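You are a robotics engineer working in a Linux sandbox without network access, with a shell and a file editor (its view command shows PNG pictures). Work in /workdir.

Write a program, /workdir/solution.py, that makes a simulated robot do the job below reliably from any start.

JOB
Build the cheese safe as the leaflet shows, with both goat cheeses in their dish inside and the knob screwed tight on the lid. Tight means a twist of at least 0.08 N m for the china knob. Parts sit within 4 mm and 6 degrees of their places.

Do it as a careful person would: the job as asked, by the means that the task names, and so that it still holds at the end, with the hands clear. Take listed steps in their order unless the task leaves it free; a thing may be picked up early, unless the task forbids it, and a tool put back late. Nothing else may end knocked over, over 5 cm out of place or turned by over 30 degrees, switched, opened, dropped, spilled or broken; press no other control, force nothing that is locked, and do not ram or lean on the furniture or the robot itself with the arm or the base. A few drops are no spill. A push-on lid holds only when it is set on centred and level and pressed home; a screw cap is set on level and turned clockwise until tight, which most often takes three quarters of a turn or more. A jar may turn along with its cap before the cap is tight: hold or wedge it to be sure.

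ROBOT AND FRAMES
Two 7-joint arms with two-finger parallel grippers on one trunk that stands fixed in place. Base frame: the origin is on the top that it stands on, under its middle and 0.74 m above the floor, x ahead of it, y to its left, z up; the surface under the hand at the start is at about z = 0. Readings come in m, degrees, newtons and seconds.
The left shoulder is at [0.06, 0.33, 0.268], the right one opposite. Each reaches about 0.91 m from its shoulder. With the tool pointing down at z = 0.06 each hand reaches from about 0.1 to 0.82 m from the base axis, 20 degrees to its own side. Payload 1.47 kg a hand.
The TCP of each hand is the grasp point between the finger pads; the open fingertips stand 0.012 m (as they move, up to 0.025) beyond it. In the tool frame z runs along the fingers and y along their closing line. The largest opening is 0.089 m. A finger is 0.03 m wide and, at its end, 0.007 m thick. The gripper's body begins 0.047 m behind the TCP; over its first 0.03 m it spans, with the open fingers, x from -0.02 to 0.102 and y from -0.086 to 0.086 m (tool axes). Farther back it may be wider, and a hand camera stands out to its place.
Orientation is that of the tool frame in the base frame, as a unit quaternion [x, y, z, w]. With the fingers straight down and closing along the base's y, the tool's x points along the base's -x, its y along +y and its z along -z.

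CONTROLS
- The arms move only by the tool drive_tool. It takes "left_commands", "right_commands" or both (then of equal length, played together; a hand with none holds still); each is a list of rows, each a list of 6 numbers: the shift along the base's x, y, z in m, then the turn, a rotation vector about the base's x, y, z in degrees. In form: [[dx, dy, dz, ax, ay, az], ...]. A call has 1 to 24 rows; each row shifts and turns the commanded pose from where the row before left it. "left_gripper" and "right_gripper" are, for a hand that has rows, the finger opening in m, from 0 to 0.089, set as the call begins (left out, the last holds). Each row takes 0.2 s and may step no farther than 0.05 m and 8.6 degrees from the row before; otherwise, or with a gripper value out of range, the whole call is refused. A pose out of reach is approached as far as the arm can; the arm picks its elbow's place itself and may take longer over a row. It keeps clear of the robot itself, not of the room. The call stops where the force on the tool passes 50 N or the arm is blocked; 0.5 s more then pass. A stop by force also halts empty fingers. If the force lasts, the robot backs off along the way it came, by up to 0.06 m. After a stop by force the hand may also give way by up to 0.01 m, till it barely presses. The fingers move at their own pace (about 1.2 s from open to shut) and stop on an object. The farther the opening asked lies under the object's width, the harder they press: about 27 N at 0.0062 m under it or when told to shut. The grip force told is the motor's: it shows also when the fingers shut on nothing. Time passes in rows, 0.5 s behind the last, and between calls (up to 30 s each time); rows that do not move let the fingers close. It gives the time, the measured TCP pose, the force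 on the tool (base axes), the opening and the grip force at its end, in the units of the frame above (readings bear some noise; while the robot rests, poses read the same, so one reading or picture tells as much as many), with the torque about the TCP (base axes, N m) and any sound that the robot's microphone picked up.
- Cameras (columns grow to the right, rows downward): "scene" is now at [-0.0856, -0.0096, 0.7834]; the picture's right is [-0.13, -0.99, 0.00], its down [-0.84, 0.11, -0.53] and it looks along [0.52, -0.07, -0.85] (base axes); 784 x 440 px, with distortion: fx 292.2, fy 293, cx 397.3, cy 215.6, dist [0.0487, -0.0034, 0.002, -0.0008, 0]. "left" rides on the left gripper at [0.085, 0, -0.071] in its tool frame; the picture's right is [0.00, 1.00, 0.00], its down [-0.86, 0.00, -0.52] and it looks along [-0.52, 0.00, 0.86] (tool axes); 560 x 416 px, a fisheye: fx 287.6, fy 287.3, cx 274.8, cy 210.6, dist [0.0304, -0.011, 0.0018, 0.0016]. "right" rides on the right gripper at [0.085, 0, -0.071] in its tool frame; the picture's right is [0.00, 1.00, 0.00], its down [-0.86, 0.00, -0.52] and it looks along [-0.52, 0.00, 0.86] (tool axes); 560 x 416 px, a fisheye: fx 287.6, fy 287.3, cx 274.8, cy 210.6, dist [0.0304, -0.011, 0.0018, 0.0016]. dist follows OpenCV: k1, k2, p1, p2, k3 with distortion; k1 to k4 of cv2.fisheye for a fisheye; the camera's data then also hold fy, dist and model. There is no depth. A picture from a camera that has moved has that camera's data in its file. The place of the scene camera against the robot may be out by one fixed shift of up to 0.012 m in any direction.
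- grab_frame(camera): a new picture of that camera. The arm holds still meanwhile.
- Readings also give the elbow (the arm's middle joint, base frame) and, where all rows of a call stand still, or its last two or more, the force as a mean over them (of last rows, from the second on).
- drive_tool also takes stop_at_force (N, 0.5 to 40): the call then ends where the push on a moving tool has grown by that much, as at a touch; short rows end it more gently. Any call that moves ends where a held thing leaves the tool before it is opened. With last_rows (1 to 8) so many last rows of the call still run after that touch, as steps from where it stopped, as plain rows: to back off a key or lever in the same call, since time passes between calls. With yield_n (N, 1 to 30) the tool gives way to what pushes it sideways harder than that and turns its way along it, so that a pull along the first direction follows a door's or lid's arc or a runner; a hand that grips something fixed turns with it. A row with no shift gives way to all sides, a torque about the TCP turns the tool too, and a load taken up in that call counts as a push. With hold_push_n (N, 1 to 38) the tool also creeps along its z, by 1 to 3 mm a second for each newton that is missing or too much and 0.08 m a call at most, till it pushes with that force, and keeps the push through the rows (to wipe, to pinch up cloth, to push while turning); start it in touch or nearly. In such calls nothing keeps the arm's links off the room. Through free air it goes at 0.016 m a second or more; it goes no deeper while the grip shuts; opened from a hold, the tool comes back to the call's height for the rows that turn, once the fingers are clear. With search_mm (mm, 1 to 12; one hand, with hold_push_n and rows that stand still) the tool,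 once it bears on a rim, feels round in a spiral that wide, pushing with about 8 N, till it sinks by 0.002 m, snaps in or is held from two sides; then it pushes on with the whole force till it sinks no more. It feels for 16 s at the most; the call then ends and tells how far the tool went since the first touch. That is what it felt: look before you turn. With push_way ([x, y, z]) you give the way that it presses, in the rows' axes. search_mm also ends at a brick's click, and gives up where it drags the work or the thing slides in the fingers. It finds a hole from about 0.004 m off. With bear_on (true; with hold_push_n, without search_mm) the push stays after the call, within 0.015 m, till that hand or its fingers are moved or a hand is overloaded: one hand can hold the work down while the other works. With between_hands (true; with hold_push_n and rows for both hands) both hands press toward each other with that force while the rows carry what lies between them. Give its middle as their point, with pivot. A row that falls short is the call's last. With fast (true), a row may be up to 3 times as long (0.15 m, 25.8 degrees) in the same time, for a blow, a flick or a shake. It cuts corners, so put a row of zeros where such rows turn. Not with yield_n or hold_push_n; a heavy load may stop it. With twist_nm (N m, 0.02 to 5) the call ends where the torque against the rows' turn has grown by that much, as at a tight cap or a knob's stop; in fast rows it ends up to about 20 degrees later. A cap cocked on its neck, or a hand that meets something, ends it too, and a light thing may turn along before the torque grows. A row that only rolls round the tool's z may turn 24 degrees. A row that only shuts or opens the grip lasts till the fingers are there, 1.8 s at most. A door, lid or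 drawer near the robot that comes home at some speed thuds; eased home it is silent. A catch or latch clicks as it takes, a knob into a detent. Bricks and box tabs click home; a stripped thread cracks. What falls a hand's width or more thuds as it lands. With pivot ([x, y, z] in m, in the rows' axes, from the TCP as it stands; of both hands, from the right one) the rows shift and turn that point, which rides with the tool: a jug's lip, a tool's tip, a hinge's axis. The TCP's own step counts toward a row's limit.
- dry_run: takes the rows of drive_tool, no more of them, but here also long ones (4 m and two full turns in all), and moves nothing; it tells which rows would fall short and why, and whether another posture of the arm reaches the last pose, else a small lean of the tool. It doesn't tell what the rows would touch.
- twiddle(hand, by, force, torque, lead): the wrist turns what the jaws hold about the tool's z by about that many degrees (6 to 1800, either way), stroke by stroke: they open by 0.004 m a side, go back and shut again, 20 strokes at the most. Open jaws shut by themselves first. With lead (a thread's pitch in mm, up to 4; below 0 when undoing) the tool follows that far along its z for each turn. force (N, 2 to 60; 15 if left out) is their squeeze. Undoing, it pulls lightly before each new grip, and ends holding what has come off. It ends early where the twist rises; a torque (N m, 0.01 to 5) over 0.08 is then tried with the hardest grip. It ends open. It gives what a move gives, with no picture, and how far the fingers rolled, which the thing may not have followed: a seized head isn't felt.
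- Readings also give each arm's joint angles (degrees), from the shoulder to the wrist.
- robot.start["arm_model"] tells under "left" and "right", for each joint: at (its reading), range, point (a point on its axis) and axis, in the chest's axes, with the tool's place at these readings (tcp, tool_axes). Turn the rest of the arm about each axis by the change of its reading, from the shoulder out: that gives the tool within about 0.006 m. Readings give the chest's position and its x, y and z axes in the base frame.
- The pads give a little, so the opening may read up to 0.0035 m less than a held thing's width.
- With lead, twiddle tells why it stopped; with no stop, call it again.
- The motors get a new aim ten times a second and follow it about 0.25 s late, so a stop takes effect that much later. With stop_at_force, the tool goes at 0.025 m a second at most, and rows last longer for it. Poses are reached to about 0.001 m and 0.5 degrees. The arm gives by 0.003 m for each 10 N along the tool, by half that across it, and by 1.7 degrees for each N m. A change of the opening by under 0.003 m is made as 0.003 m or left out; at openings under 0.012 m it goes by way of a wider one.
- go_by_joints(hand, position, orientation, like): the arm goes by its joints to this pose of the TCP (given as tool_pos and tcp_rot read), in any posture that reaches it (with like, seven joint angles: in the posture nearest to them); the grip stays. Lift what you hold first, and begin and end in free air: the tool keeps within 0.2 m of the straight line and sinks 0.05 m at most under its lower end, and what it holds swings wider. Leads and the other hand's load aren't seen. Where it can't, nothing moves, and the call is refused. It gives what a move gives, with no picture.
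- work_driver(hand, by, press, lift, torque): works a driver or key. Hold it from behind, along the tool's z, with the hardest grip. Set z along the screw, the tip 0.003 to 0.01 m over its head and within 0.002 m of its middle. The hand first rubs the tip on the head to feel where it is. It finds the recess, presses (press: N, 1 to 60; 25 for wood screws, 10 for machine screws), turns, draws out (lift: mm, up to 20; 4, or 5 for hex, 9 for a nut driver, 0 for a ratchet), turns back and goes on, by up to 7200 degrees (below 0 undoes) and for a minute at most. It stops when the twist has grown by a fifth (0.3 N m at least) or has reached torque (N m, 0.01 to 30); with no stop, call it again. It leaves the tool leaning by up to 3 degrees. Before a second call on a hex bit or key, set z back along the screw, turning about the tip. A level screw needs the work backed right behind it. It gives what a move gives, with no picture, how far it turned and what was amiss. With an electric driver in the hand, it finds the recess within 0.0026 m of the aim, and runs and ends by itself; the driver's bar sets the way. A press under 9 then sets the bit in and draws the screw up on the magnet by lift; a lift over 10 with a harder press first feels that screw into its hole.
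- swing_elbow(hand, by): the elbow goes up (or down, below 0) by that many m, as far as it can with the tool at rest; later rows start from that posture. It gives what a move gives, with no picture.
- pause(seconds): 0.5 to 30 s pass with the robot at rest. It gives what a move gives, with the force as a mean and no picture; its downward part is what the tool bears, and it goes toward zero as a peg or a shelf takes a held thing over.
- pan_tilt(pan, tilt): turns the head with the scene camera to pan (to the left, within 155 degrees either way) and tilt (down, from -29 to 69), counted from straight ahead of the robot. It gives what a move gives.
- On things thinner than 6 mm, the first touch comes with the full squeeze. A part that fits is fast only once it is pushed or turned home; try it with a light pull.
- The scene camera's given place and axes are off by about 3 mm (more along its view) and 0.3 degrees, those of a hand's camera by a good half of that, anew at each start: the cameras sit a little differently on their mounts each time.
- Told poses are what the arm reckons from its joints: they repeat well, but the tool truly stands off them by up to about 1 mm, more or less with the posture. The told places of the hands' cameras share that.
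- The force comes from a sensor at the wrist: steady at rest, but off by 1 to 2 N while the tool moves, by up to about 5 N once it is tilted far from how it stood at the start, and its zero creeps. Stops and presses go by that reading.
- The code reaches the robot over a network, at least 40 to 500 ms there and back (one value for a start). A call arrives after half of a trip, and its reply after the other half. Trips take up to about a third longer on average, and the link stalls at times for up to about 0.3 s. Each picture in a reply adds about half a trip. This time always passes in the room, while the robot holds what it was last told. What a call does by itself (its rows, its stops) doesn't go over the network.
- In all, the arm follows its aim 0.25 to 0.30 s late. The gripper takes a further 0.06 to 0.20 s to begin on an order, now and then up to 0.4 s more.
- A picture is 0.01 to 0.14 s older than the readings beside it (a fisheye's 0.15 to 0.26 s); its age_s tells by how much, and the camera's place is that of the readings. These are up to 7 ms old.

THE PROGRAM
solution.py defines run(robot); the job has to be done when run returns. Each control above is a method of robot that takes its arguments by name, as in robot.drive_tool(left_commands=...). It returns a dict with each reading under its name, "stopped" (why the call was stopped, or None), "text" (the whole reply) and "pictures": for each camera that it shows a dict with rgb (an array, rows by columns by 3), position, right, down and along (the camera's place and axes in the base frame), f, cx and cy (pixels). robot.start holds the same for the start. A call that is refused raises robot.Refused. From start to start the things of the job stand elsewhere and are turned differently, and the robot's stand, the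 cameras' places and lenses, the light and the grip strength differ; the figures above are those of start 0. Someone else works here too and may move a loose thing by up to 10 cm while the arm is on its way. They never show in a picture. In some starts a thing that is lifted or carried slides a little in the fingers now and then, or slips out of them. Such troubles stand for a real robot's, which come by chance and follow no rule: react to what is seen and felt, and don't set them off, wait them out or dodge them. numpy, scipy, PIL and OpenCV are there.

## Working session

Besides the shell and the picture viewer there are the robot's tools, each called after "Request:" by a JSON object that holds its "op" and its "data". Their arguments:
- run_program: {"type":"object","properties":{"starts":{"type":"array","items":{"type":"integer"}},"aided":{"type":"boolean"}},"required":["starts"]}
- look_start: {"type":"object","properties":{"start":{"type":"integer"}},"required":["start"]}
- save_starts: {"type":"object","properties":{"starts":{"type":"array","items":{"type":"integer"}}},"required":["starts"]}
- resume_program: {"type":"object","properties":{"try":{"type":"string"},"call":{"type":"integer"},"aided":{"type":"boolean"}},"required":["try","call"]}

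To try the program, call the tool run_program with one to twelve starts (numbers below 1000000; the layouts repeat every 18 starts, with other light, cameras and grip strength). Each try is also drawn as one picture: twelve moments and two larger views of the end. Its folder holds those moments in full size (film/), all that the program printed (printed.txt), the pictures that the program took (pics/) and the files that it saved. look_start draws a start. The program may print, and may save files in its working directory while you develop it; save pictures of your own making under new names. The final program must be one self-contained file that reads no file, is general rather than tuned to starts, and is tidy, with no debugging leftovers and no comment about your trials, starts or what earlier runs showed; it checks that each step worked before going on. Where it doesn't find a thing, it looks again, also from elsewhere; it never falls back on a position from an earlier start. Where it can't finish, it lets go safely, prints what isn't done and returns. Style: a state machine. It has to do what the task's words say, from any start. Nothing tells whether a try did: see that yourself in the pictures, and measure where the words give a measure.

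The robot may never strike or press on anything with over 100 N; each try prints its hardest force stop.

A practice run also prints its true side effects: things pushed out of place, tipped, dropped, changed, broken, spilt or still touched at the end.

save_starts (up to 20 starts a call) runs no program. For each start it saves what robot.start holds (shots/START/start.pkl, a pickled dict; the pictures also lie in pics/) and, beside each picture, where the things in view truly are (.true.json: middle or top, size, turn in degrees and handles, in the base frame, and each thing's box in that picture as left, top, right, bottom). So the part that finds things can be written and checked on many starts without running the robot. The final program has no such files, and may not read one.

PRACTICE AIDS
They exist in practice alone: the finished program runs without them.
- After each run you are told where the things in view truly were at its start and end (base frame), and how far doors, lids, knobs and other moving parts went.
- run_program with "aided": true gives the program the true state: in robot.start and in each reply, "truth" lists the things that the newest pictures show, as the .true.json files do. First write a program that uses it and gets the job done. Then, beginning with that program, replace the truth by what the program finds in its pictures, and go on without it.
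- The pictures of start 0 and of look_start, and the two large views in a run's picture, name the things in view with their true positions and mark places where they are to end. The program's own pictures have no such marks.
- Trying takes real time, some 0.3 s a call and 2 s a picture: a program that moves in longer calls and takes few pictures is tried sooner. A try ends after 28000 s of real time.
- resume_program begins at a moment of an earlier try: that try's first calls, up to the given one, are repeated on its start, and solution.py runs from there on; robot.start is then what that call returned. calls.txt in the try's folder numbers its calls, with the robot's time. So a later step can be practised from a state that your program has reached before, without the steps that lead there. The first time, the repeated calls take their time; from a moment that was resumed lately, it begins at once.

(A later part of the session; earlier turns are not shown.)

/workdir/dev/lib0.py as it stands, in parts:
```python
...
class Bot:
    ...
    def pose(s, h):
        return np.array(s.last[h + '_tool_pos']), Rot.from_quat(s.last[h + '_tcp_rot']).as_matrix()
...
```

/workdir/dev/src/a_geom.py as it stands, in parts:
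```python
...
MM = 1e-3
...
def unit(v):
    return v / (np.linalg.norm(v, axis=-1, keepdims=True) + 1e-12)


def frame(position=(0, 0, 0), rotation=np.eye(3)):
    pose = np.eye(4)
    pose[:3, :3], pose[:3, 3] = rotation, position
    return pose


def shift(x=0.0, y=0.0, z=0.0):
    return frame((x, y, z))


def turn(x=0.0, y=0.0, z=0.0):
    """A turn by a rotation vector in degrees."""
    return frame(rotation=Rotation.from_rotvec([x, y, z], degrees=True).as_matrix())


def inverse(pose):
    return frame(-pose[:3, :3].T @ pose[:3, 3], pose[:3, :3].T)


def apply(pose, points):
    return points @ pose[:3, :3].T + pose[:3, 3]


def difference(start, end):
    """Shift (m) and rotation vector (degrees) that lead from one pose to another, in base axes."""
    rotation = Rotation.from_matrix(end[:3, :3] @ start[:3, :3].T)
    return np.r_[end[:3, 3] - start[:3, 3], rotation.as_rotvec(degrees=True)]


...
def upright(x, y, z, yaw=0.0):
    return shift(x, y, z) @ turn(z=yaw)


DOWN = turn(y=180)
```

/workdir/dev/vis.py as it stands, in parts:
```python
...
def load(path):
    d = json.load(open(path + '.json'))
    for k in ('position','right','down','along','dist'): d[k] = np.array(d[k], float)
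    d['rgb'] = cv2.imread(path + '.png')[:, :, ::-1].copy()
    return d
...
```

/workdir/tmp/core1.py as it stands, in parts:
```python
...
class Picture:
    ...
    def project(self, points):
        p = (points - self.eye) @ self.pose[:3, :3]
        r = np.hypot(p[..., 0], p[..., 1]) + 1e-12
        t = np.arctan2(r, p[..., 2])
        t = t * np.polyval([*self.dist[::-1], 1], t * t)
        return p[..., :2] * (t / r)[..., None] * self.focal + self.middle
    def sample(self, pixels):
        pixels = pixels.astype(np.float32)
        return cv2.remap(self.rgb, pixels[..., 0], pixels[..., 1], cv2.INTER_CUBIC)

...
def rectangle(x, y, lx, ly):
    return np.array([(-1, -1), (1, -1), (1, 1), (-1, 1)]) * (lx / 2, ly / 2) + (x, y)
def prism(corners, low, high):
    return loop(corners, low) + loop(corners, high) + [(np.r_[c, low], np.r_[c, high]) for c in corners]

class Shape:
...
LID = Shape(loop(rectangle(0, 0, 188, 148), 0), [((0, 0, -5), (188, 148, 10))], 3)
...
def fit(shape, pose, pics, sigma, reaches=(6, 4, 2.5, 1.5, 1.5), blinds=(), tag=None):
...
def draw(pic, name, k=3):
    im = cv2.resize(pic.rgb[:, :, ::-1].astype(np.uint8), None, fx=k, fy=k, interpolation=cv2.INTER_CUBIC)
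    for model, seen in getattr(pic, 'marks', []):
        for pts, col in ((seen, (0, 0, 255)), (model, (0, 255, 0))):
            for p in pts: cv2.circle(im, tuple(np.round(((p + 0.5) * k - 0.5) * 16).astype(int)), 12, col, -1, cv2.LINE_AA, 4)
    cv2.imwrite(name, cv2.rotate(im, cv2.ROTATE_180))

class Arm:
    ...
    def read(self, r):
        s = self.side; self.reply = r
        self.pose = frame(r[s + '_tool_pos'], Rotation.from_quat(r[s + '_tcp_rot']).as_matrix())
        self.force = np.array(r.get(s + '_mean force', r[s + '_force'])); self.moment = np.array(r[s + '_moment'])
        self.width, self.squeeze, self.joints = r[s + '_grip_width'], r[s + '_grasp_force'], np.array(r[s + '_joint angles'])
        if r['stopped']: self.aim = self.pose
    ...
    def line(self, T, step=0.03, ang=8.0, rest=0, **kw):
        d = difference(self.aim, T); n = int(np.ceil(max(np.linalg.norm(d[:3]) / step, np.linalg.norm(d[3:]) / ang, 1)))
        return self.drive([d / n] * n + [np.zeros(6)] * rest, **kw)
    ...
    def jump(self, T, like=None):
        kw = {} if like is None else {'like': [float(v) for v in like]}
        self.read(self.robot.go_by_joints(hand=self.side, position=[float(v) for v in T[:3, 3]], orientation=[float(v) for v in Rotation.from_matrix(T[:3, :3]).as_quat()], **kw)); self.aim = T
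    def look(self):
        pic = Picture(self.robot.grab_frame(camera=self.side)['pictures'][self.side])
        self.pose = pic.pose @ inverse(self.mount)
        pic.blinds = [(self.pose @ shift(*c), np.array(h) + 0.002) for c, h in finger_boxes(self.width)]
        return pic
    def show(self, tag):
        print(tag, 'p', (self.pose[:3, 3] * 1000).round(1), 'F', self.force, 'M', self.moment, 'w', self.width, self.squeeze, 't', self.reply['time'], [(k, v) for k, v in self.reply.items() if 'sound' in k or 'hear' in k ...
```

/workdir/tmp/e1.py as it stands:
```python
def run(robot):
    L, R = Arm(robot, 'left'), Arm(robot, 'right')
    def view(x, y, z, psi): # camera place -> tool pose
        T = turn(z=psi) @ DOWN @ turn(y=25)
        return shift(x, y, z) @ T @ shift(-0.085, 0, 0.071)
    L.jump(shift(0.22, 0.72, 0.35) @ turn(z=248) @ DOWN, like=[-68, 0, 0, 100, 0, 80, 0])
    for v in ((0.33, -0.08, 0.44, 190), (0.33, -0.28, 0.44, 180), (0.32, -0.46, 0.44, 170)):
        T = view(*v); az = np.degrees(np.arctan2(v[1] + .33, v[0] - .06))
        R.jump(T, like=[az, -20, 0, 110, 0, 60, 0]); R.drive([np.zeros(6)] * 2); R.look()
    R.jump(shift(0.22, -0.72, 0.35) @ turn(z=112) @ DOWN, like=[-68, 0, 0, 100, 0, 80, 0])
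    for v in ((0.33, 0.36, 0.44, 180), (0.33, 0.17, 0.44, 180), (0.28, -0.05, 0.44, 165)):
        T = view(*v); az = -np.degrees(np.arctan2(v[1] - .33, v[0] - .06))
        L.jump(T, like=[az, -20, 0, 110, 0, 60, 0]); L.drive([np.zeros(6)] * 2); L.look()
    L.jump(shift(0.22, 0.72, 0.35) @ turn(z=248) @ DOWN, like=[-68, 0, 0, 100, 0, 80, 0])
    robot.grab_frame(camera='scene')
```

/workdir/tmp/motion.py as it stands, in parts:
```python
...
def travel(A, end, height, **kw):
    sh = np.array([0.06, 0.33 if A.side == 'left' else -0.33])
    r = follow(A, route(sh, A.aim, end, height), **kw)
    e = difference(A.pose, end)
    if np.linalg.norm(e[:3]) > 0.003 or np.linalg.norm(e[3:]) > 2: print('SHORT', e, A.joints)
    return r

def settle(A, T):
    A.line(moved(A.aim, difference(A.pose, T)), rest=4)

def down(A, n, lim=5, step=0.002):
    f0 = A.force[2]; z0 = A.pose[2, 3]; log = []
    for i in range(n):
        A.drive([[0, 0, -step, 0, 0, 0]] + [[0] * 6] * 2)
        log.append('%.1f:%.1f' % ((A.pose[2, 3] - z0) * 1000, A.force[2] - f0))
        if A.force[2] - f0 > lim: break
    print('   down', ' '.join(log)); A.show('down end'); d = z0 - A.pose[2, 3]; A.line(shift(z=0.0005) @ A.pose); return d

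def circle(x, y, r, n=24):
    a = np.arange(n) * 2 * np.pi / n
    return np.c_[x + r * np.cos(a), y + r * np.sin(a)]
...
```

View /workdir/tmp/a.png

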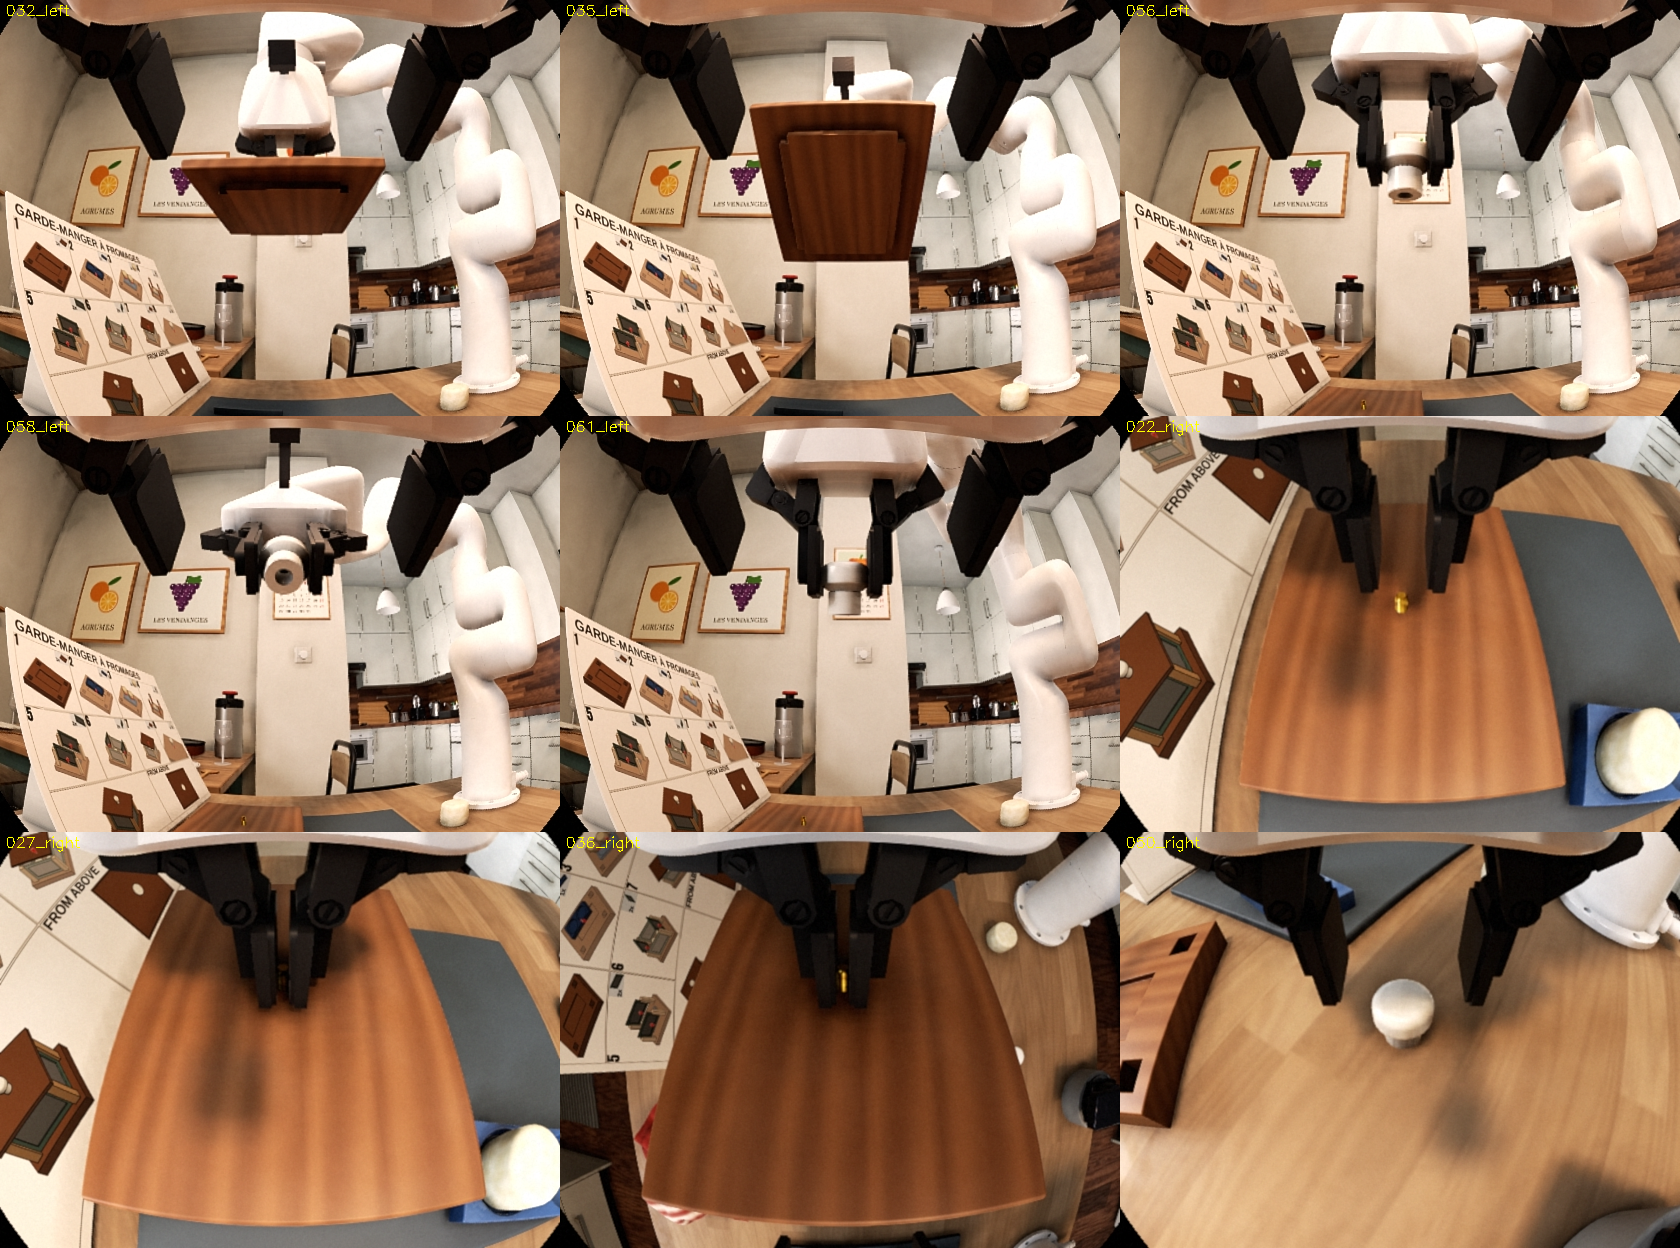

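```bash
cd /workdir && cat > tmp/t.py <<'E'
exec(open('dev/src/a_geom.py').read()); exec(open('tmp/core1.py').read()); exec(open('dev/vis.py').read())
P='runs/013_start3/pics/'
def plane(pic, T, w, h, res, grid=0.01, gain=1.0):
    u = np.arange(int(round(w / res)) + 1) * res - w / 2; v = h / 2 - np.arange(int(round(h / res)) + 1) * res
    W = T[:3,3] + u[None,:,None]*T[:3,0] + v[:,None,None]*T[:3,1]
    im = np.clip(255*(np.clip(pic.sample(pic.project(W)),0,255)/255)**gain,0,255)[:,:,::-1].astype(np.uint8).copy()
    for x in np.arange(-np.floor(w/2/grid), np.floor(w/2/grid)+1):
        for y in np.arange(-np.floor(h/2/grid), np.floor(h/2/grid)+1):
            cv2.circle(im,(int(round((x*grid+w/2)/res)),int(round((h/2-y*grid)/res))),1 if (x or y) else 3,(0,255,0),-1)
    return im
pic=Picture(load(P+'035_left')); pr=Picture(load(P+'036_right'))
mount=frame((0.085,0,-0.0702), np.array([[0,1,0],[-.856,0,-.517],[-.517,0,.856]]).T)
tool=pr.pose@inverse(mount); lid=tool@inverse(shift(z=0.027)@DOWN)
l2,q=fit(LID,lid,[pr],(3,3,3,1,1,2),tag='top')
for th in (8,10,12):
    S=Shape(prism(rectangle(0,0,188,148),-th,0),[((0,0,-th/2),(188,148,th))],3)
    l3,q=fit(S,lid,[pic],(3,3,3,1,1,2),tag='th%d'%th)
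S=Shape(prism(rectangle(0,0,188,148),-10,0),[((0,0,-5),(188,148,10))],3)
l3,q=fit(S,lid,[pic],(3,3,3,1,1,2))
a=plane(pic,l3@shift(z=-0.016),0.21,0.17,0.00025,gain=0.5)
pk=Picture(load(P+'061_left')); T=np.array([[ 0.0030325,0.99999499,0.00090304,0.4193],[ 0.93990171,-0.00254193,-0.34143568,-0.03],[-0.34143167,0.00188417,-0.93990471,0.2697],[0,0,0,1]])
b=plane(pk,T@shift(z=0.022)@frame(rotation=np.array([[0,1,0],[0,0,-1],[-1,0,0]]).T),0.068,0.068,0.0001,grid=0.005)
cv2.imwrite('tmp/a.png',np.hstack([a,b]))
E
python tmp/t.py
```

```text
top x [-0.08  0.13  0.12  0.51  0.19  0.23] sd [0.06 0.46 0.09 0.45 0.09 0.06] q 0.77 n 218
th8 x [ 0.19 -1.46 -1.55 -0.06  0.03  0.41] sd [0.17 0.13 0.25 0.31 0.14 0.1 ] q 0.99 n 268
th10 x [ 0.38 -1.51  0.49 -0.22  0.04  0.4 ] sd [0.19 0.12 0.25 0.31 0.14 0.1 ] q 0.91 n 270
th12 x [ 0.25 -1.52  2.44 -0.25  0.07  0.38] sd [0.19 0.12 0.25 0.31 0.13 0.1 ] q 0.82 n 272
```

View /workdir/tmp/a.png

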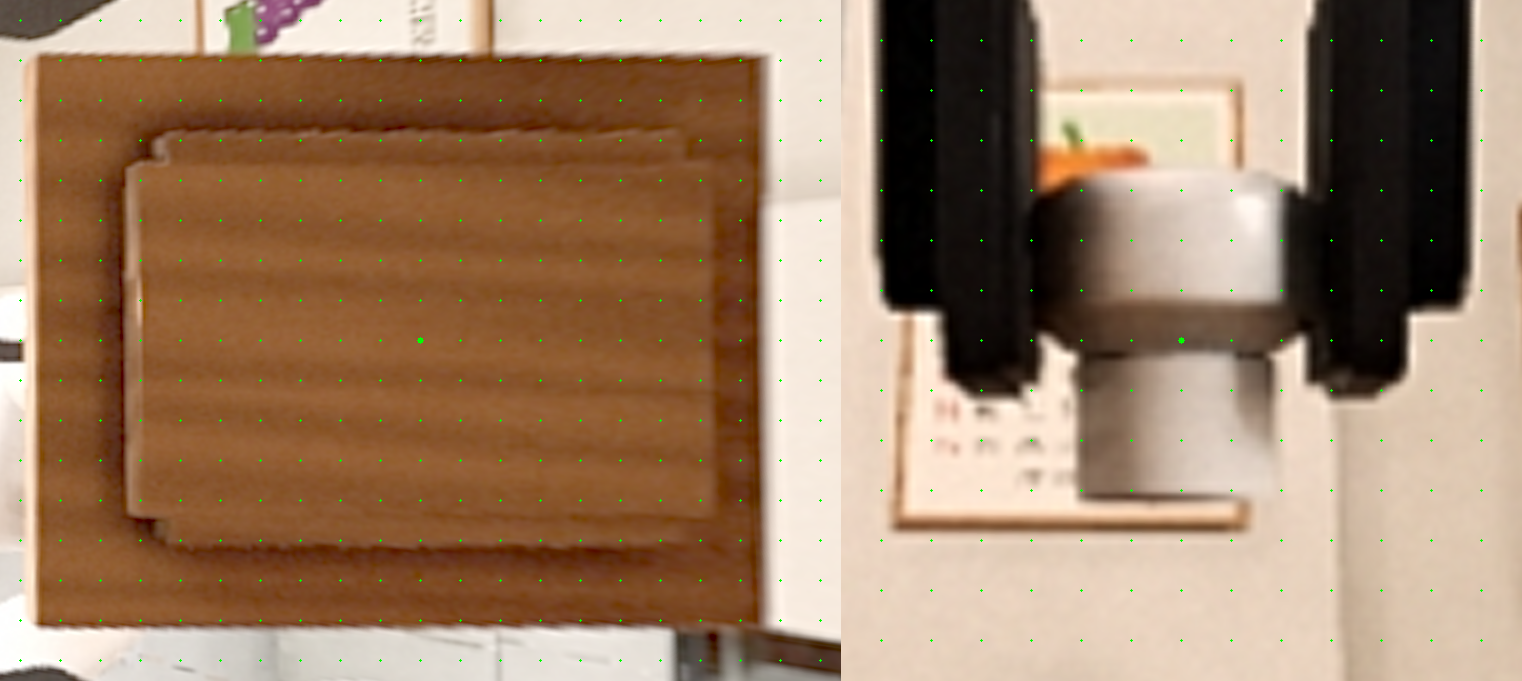

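```bash
cd /workdir
tail -5 runs/013_start3/calls.txt; cat > tmp/e5.py <<'E'
class Round(Shape):
    def __init__(self, *pieces):
        a = np.arange(60) * 2 * np.pi / 60
        self.clouds = [np.vstack([np.c_[r * np.cos(a), r * np.sin(a), z + 0 * a] for r, z in piece]) * MM for piece in pieces]
    def outline(self, pose, pic):
        pts, tan, front = [], [], None
        for cloud in self.clouds:
            px = pic.project(apply(pose, cloud)).astype(np.float32)
            hull = cv2.convexHull(px, returnPoints=False)[:, 0]
            ring = cloud[np.r_[hull, hull[0]]]
            s = np.r_[0, np.cumsum(np.linalg.norm(np.diff(ring, axis=0), axis=1))]
            at = np.linspace(0, s[-1], 60, endpoint=False)
            p = np.stack([np.interp(at, s, c) for c in ring.T], 1); t = unit(np.roll(p, -1, 0) - np.roll(p, 1, 0))
            if front is not None:
                keep = [cv2.pointPolygonTest(front, (float(u), float(v)), True) < -1 for u, v in pic.project(apply(pose, p))]
                p, t = p[keep], t[keep]
            front = px[hull]; pts.append(p); tan.append(t)
        return np.vstack(pts), np.vstack(tan)
KNOB = Round([(9.7, 13.5), (15, 18), (15, 28), (14, 30), (12, 31)], [(9.7, 0), (9.7, 13.5)])
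class Fake:
    def __init__(s, r): s.r = r; s.start = dict(r.pause(seconds=0.5)); s.start['pictures'] = {k: r.grab_frame(camera=k)['pictures'][k] for k in ('left', 'right')}
    def __getattr__(s, k): return getattr(s.r, k)
def run(robot):
    np.set_printoptions(suppress=True, linewidth=200)
    robot = Fake(robot)
    L, R = Arm(robot, 'left'), Arm(robot, 'right')
    L.line(shift(y=0.2, z=0.1) @ L.aim)
    L.jump(shift(0.22, 0.72, 0.35) @ turn(z=248) @ DOWN, like=[-68, 0, 0, 100, 0, 80, 0])
    lid = upright(0.469, -0.244, 0.038, -92); G = shift(z=0.037) @ DOWN
    travel(R, shift(z=0.03) @ lid @ G, 0.15, rest=4)
    for it in range(3):
        pic = R.look()
        held, q = fit(KNOB, R.pose @ inverse(G), [pic], (3, 3, 2, .3, .3, .01), tag='held'); G = inverse(held) @ R.pose
        lid, q = fit(LID, lid, [pic], (3, 3, 3, .2, .2, 1), tag='lid'); draw(pic, 'knob%d.png' % it)
        d = difference(lid, held); print('held-goal', (d[:3] * 1000).round(2), d[3:].round(2))
        settle(R, shift(z=0.017) @ lid @ G)
    down(R, 12, 4, 0.001); R.look()
    for i in range(3):
        r = robot.twiddle(hand='right', by=720, force=15, torque=0.12, lead=1.0); R.read(r); R.aim = R.pose; R.show('tw')
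        print({k: v for k, v in r.items() if not k.startswith(('left', 'right', 'chest', 'head', 'truth', 'text'))})
        print([t for t in robot.grab_frame(camera='right')['truth'] if 'knob' in t['name'] or 'safe lid' in t['name']])
        if 'twist' in r['text']: break
    R.line(shift(z=0.05) @ R.aim, rest=2); R.look()
E
cat dev/src/a_geom.py tmp/core1.py tmp/motion.py tmp/e5.py > solution.py
```

```text
47 81.2 s grab_frame
48 84.4 s drive_tool
49 84.5 s grab_frame
50 86.5 s drive_tool
51 86.6 s grab_frame
```

Request:
{"op": "resume_program", "data": {"try": "013_start3", "call": 49, "aided": true}}

```text
start 3: the program ran to its end; ended at 264 s after 34 calls; force stops 0; side effects: none; picture: runs/014_start3/film.png
truly, at the start (base frame, m): cheese safe base middle [0.379, 0.034, 0.013], turned 35.0 degrees; grooved post middle [0.275, 0.44, 0.068], turned -90.0 degrees; grooved post middle [0.275, 0.38, 0.068], turned 0.0 degrees; grooved post middle [0.275, 0.32, 0.068], turned -90.0 degrees; grooved post middle [0.275, 0.26, 0.068], turned 0.0 degrees; long gauze panel middle [0.505, 0.405, 0.057], turned -90.0 degrees; long gauze panel middle [0.405, 0.405, 0.057], turned -90.0 degrees; short gauze panel middle [0.455, 0.275, 0.057], turned -90.0 degrees; short gauze panel middle [0.35, 0.275, 0.057], turned -90.0 degrees; blue stoneware dish middle [0.321, -0.147, 0.018], turned -14.0 degrees; goat cheese middle [0.302, -0.242, 0.027], turned 63.0 degrees; goat cheese middle [0.171, -0.267, 0.017], turned 36.0 degrees; cheese safe lid middle [0.47, -0.244, 0.036], turned -92.0 degrees; china knob middle [0.171, -0.083, 0.016], turned -132.0 degrees; lid board middle [0.392, -0.242, 0.011], turned -92.0 degrees; small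 red t-shirt middle [0.661, 0.079, 0.032], its own corners (two of the hem, then the upper outer ends) [[0.576, 0.065, 0.002], [0.653, 0.083, 0.001], [0.709, -0.019, 0.001], [0.604, 0.153, 0.001]], the middle of its top edge [0.751, 0.052, 0.002], 21% lying open
truly, at the end (base frame, m): cheese safe base middle [0.379, 0.034, 0.013], turned 35.0 degrees; grooved post middle [0.275, 0.38, 0.068], turned 0.0 degrees; grooved post middle [0.275, 0.32, 0.068], turned -90.0 degrees; grooved post middle [0.275, 0.26, 0.068], turned 0.0 degrees; long gauze panel middle [0.505, 0.405, 0.057], turned -90.0 degrees; long gauze panel middle [0.405, 0.405, 0.057], turned -90.0 degrees; short gauze panel middle [0.455, 0.275, 0.057], turned -90.0 degrees; short gauze panel middle [0.35, 0.275, 0.057], turned -90.0 degrees; blue stoneware dish middle [0.321, -0.147, 0.018], turned -14.0 degrees; goat cheese middle [0.349, -0.154, 0.036], turned 64.0 degrees; goat cheese middle [0.171, -0.267, 0.017], turned 36.0 degrees; cheese safe lid middle [0.468, -0.245, 0.036], turned 69.0 degrees; china knob middle [0.468, -0.245, 0.054], turned -156.0 degrees; lid board middle [0.393, -0.242, 0.011], turned -92.0 degrees; cheese safe leaflet middle [0.676, -0.298, 0.133], turned -91.0 degrees; small red t-shirt middle [0.661, 0.079, 0.032], its own corners (two of the hem, then the upper outer ends) [[0.576, 0.065, 0.002], [0.653, 0.083, 0.001], [0.709, -0.019, 0.001], [0.604, 0.153, 0.001]], the middle of its top edge [0.751, 0.052, 0.002], 21% lying open
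held x [-1.12  1.54  0.86 -0.    0.06  0.  ] sd [0.42 0.18 0.42 0.29 0.29 0.01] q 0.66 n 58
lid x [-1.2   1.21 -0.64 -0.01  0.01  0.24] sd [0.08 0.17 0.17 0.2  0.14 0.08] q 0.94 n 154
held-goal [-0.52 -0.86 31.88] [-0.1  -0.04 -0.26]
held x [ 0.02  0.02  0.   -0.    0.09  0.  ] sd [0.43 0.18 0.42 0.29 0.29 0.01] q 0.64 n 58
lid x [ 0.23  0.05 -0.   -0.   -0.02  0.02] sd [0.07 0.19 0.17 0.2  0.14 0.09] q 0.90 n 145
held-goal [ 0.85  0.78 16.57] [0.3  0.06 0.11]
held x [ 0.02  0.01 -0.02 -0.    0.1   0.  ] sd [0.43 0.18 0.43 0.29 0.29 0.01] q 0.62 n 58
lid x [-0.2   0.25  0.16 -0.01 -0.06 -0.02] sd [0.07 0.19 0.15 0.2  0.12 0.09] q 0.95 n 146
held-goal [-0.17 -0.24 17.29] [0.45 0.04 0.14]
   down -1.6:0.2 -2.7:0.3 -3.8:0.4 -3.8:0.4 -5.0:0.3 -5.9:0.0 -7.0:0.3 -8.3:0.2 -9.6:-0.2 -9.7:0.2 -9.9:2.8 -10.0:5.6
down end p [ 469.1 -243.1   80.9] F [-0.47 -0.52  5.14] M [0.03 0.28 0.01] w 0.0296 28.8 t 117.1 []
tw p [ 468.4 -242.    80.2] F [-0.26 -0.4  -0.18] M [ 0.03 -0.03  0.  ] w 0.044 0.1 t 161.0 []
{'stopped': None, 'time': 161.0, 'fingers rolled': 720.0, 'strokes': 5, 'pictures': {}}
[{'name': 'cheese safe lid', 'centre': [0.468, -0.241, 0.036], 'size': [0.188, 0.148, 0.028], 'yaw': 88.0, 'tilt': 0, 'foot_top_z': [0.022, 0.05]}, {'name': 'china knob', 'centre': [0.468, -0.241, 0.058], 'size': [0.03, 0.03, 0.031], 'yaw': -156.0, 'tilt': 0, 'foot_top_z': [0.043, 0.074]}]
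tw p [ 468.2 -242.8   79.8] F [-0.61 -0.53 -0.09] M [ 0.06 -0.09 -0.01] w 0.044 0.1 t 211.0 []
{'stopped': None, 'time': 211.0, 'fingers rolled': 720.0, 'strokes': 5, 'pictures': {}}
[{'name': 'cheese safe lid', 'centre': [0.467, -0.241, 0.036], 'size': [0.188, 0.148, 0.028], 'yaw': 81.0, 'tilt': 0, 'foot_top_z': [0.022, 0.05]}, {'name': 'china knob', 'centre': [0.467, -0.241, 0.056], 'size': [0.03, 0.03, 0.031], 'yaw': -157.0, 'tilt': 0, 'foot_top_z': [0.041, 0.072]}]
tw p [ 468.5 -244.2   80.7] F [-0.58 -0.33 -0.12] M [ 0.04 -0.08  0.02] w 0.0432 0.0 t 261.6 []
{'stopped': None, 'time': 261.6, 'fingers rolled': 720.0, 'strokes': 5, 'pictures': {}}
[{'name': 'cheese safe lid', 'centre': [0.468, -0.245, 0.036], 'size': [0.188, 0.148, 0.028], 'yaw': 69.0, 'tilt': 0, 'foot_top_z': [0.022, 0.05]}, {'name': 'china knob', 'centre': [0.468, -0.245, 0.054], 'size': [0.03, 0.03, 0.031], 'yaw': -156.0, 'tilt': 0, 'foot_top_z': [0.039, 0.07]}]
```

```bash
cd /workdir
cat dev/src/a_geom.py tmp/core1.py tmp/e1.py > solution.py
```

```text
(no output)
```

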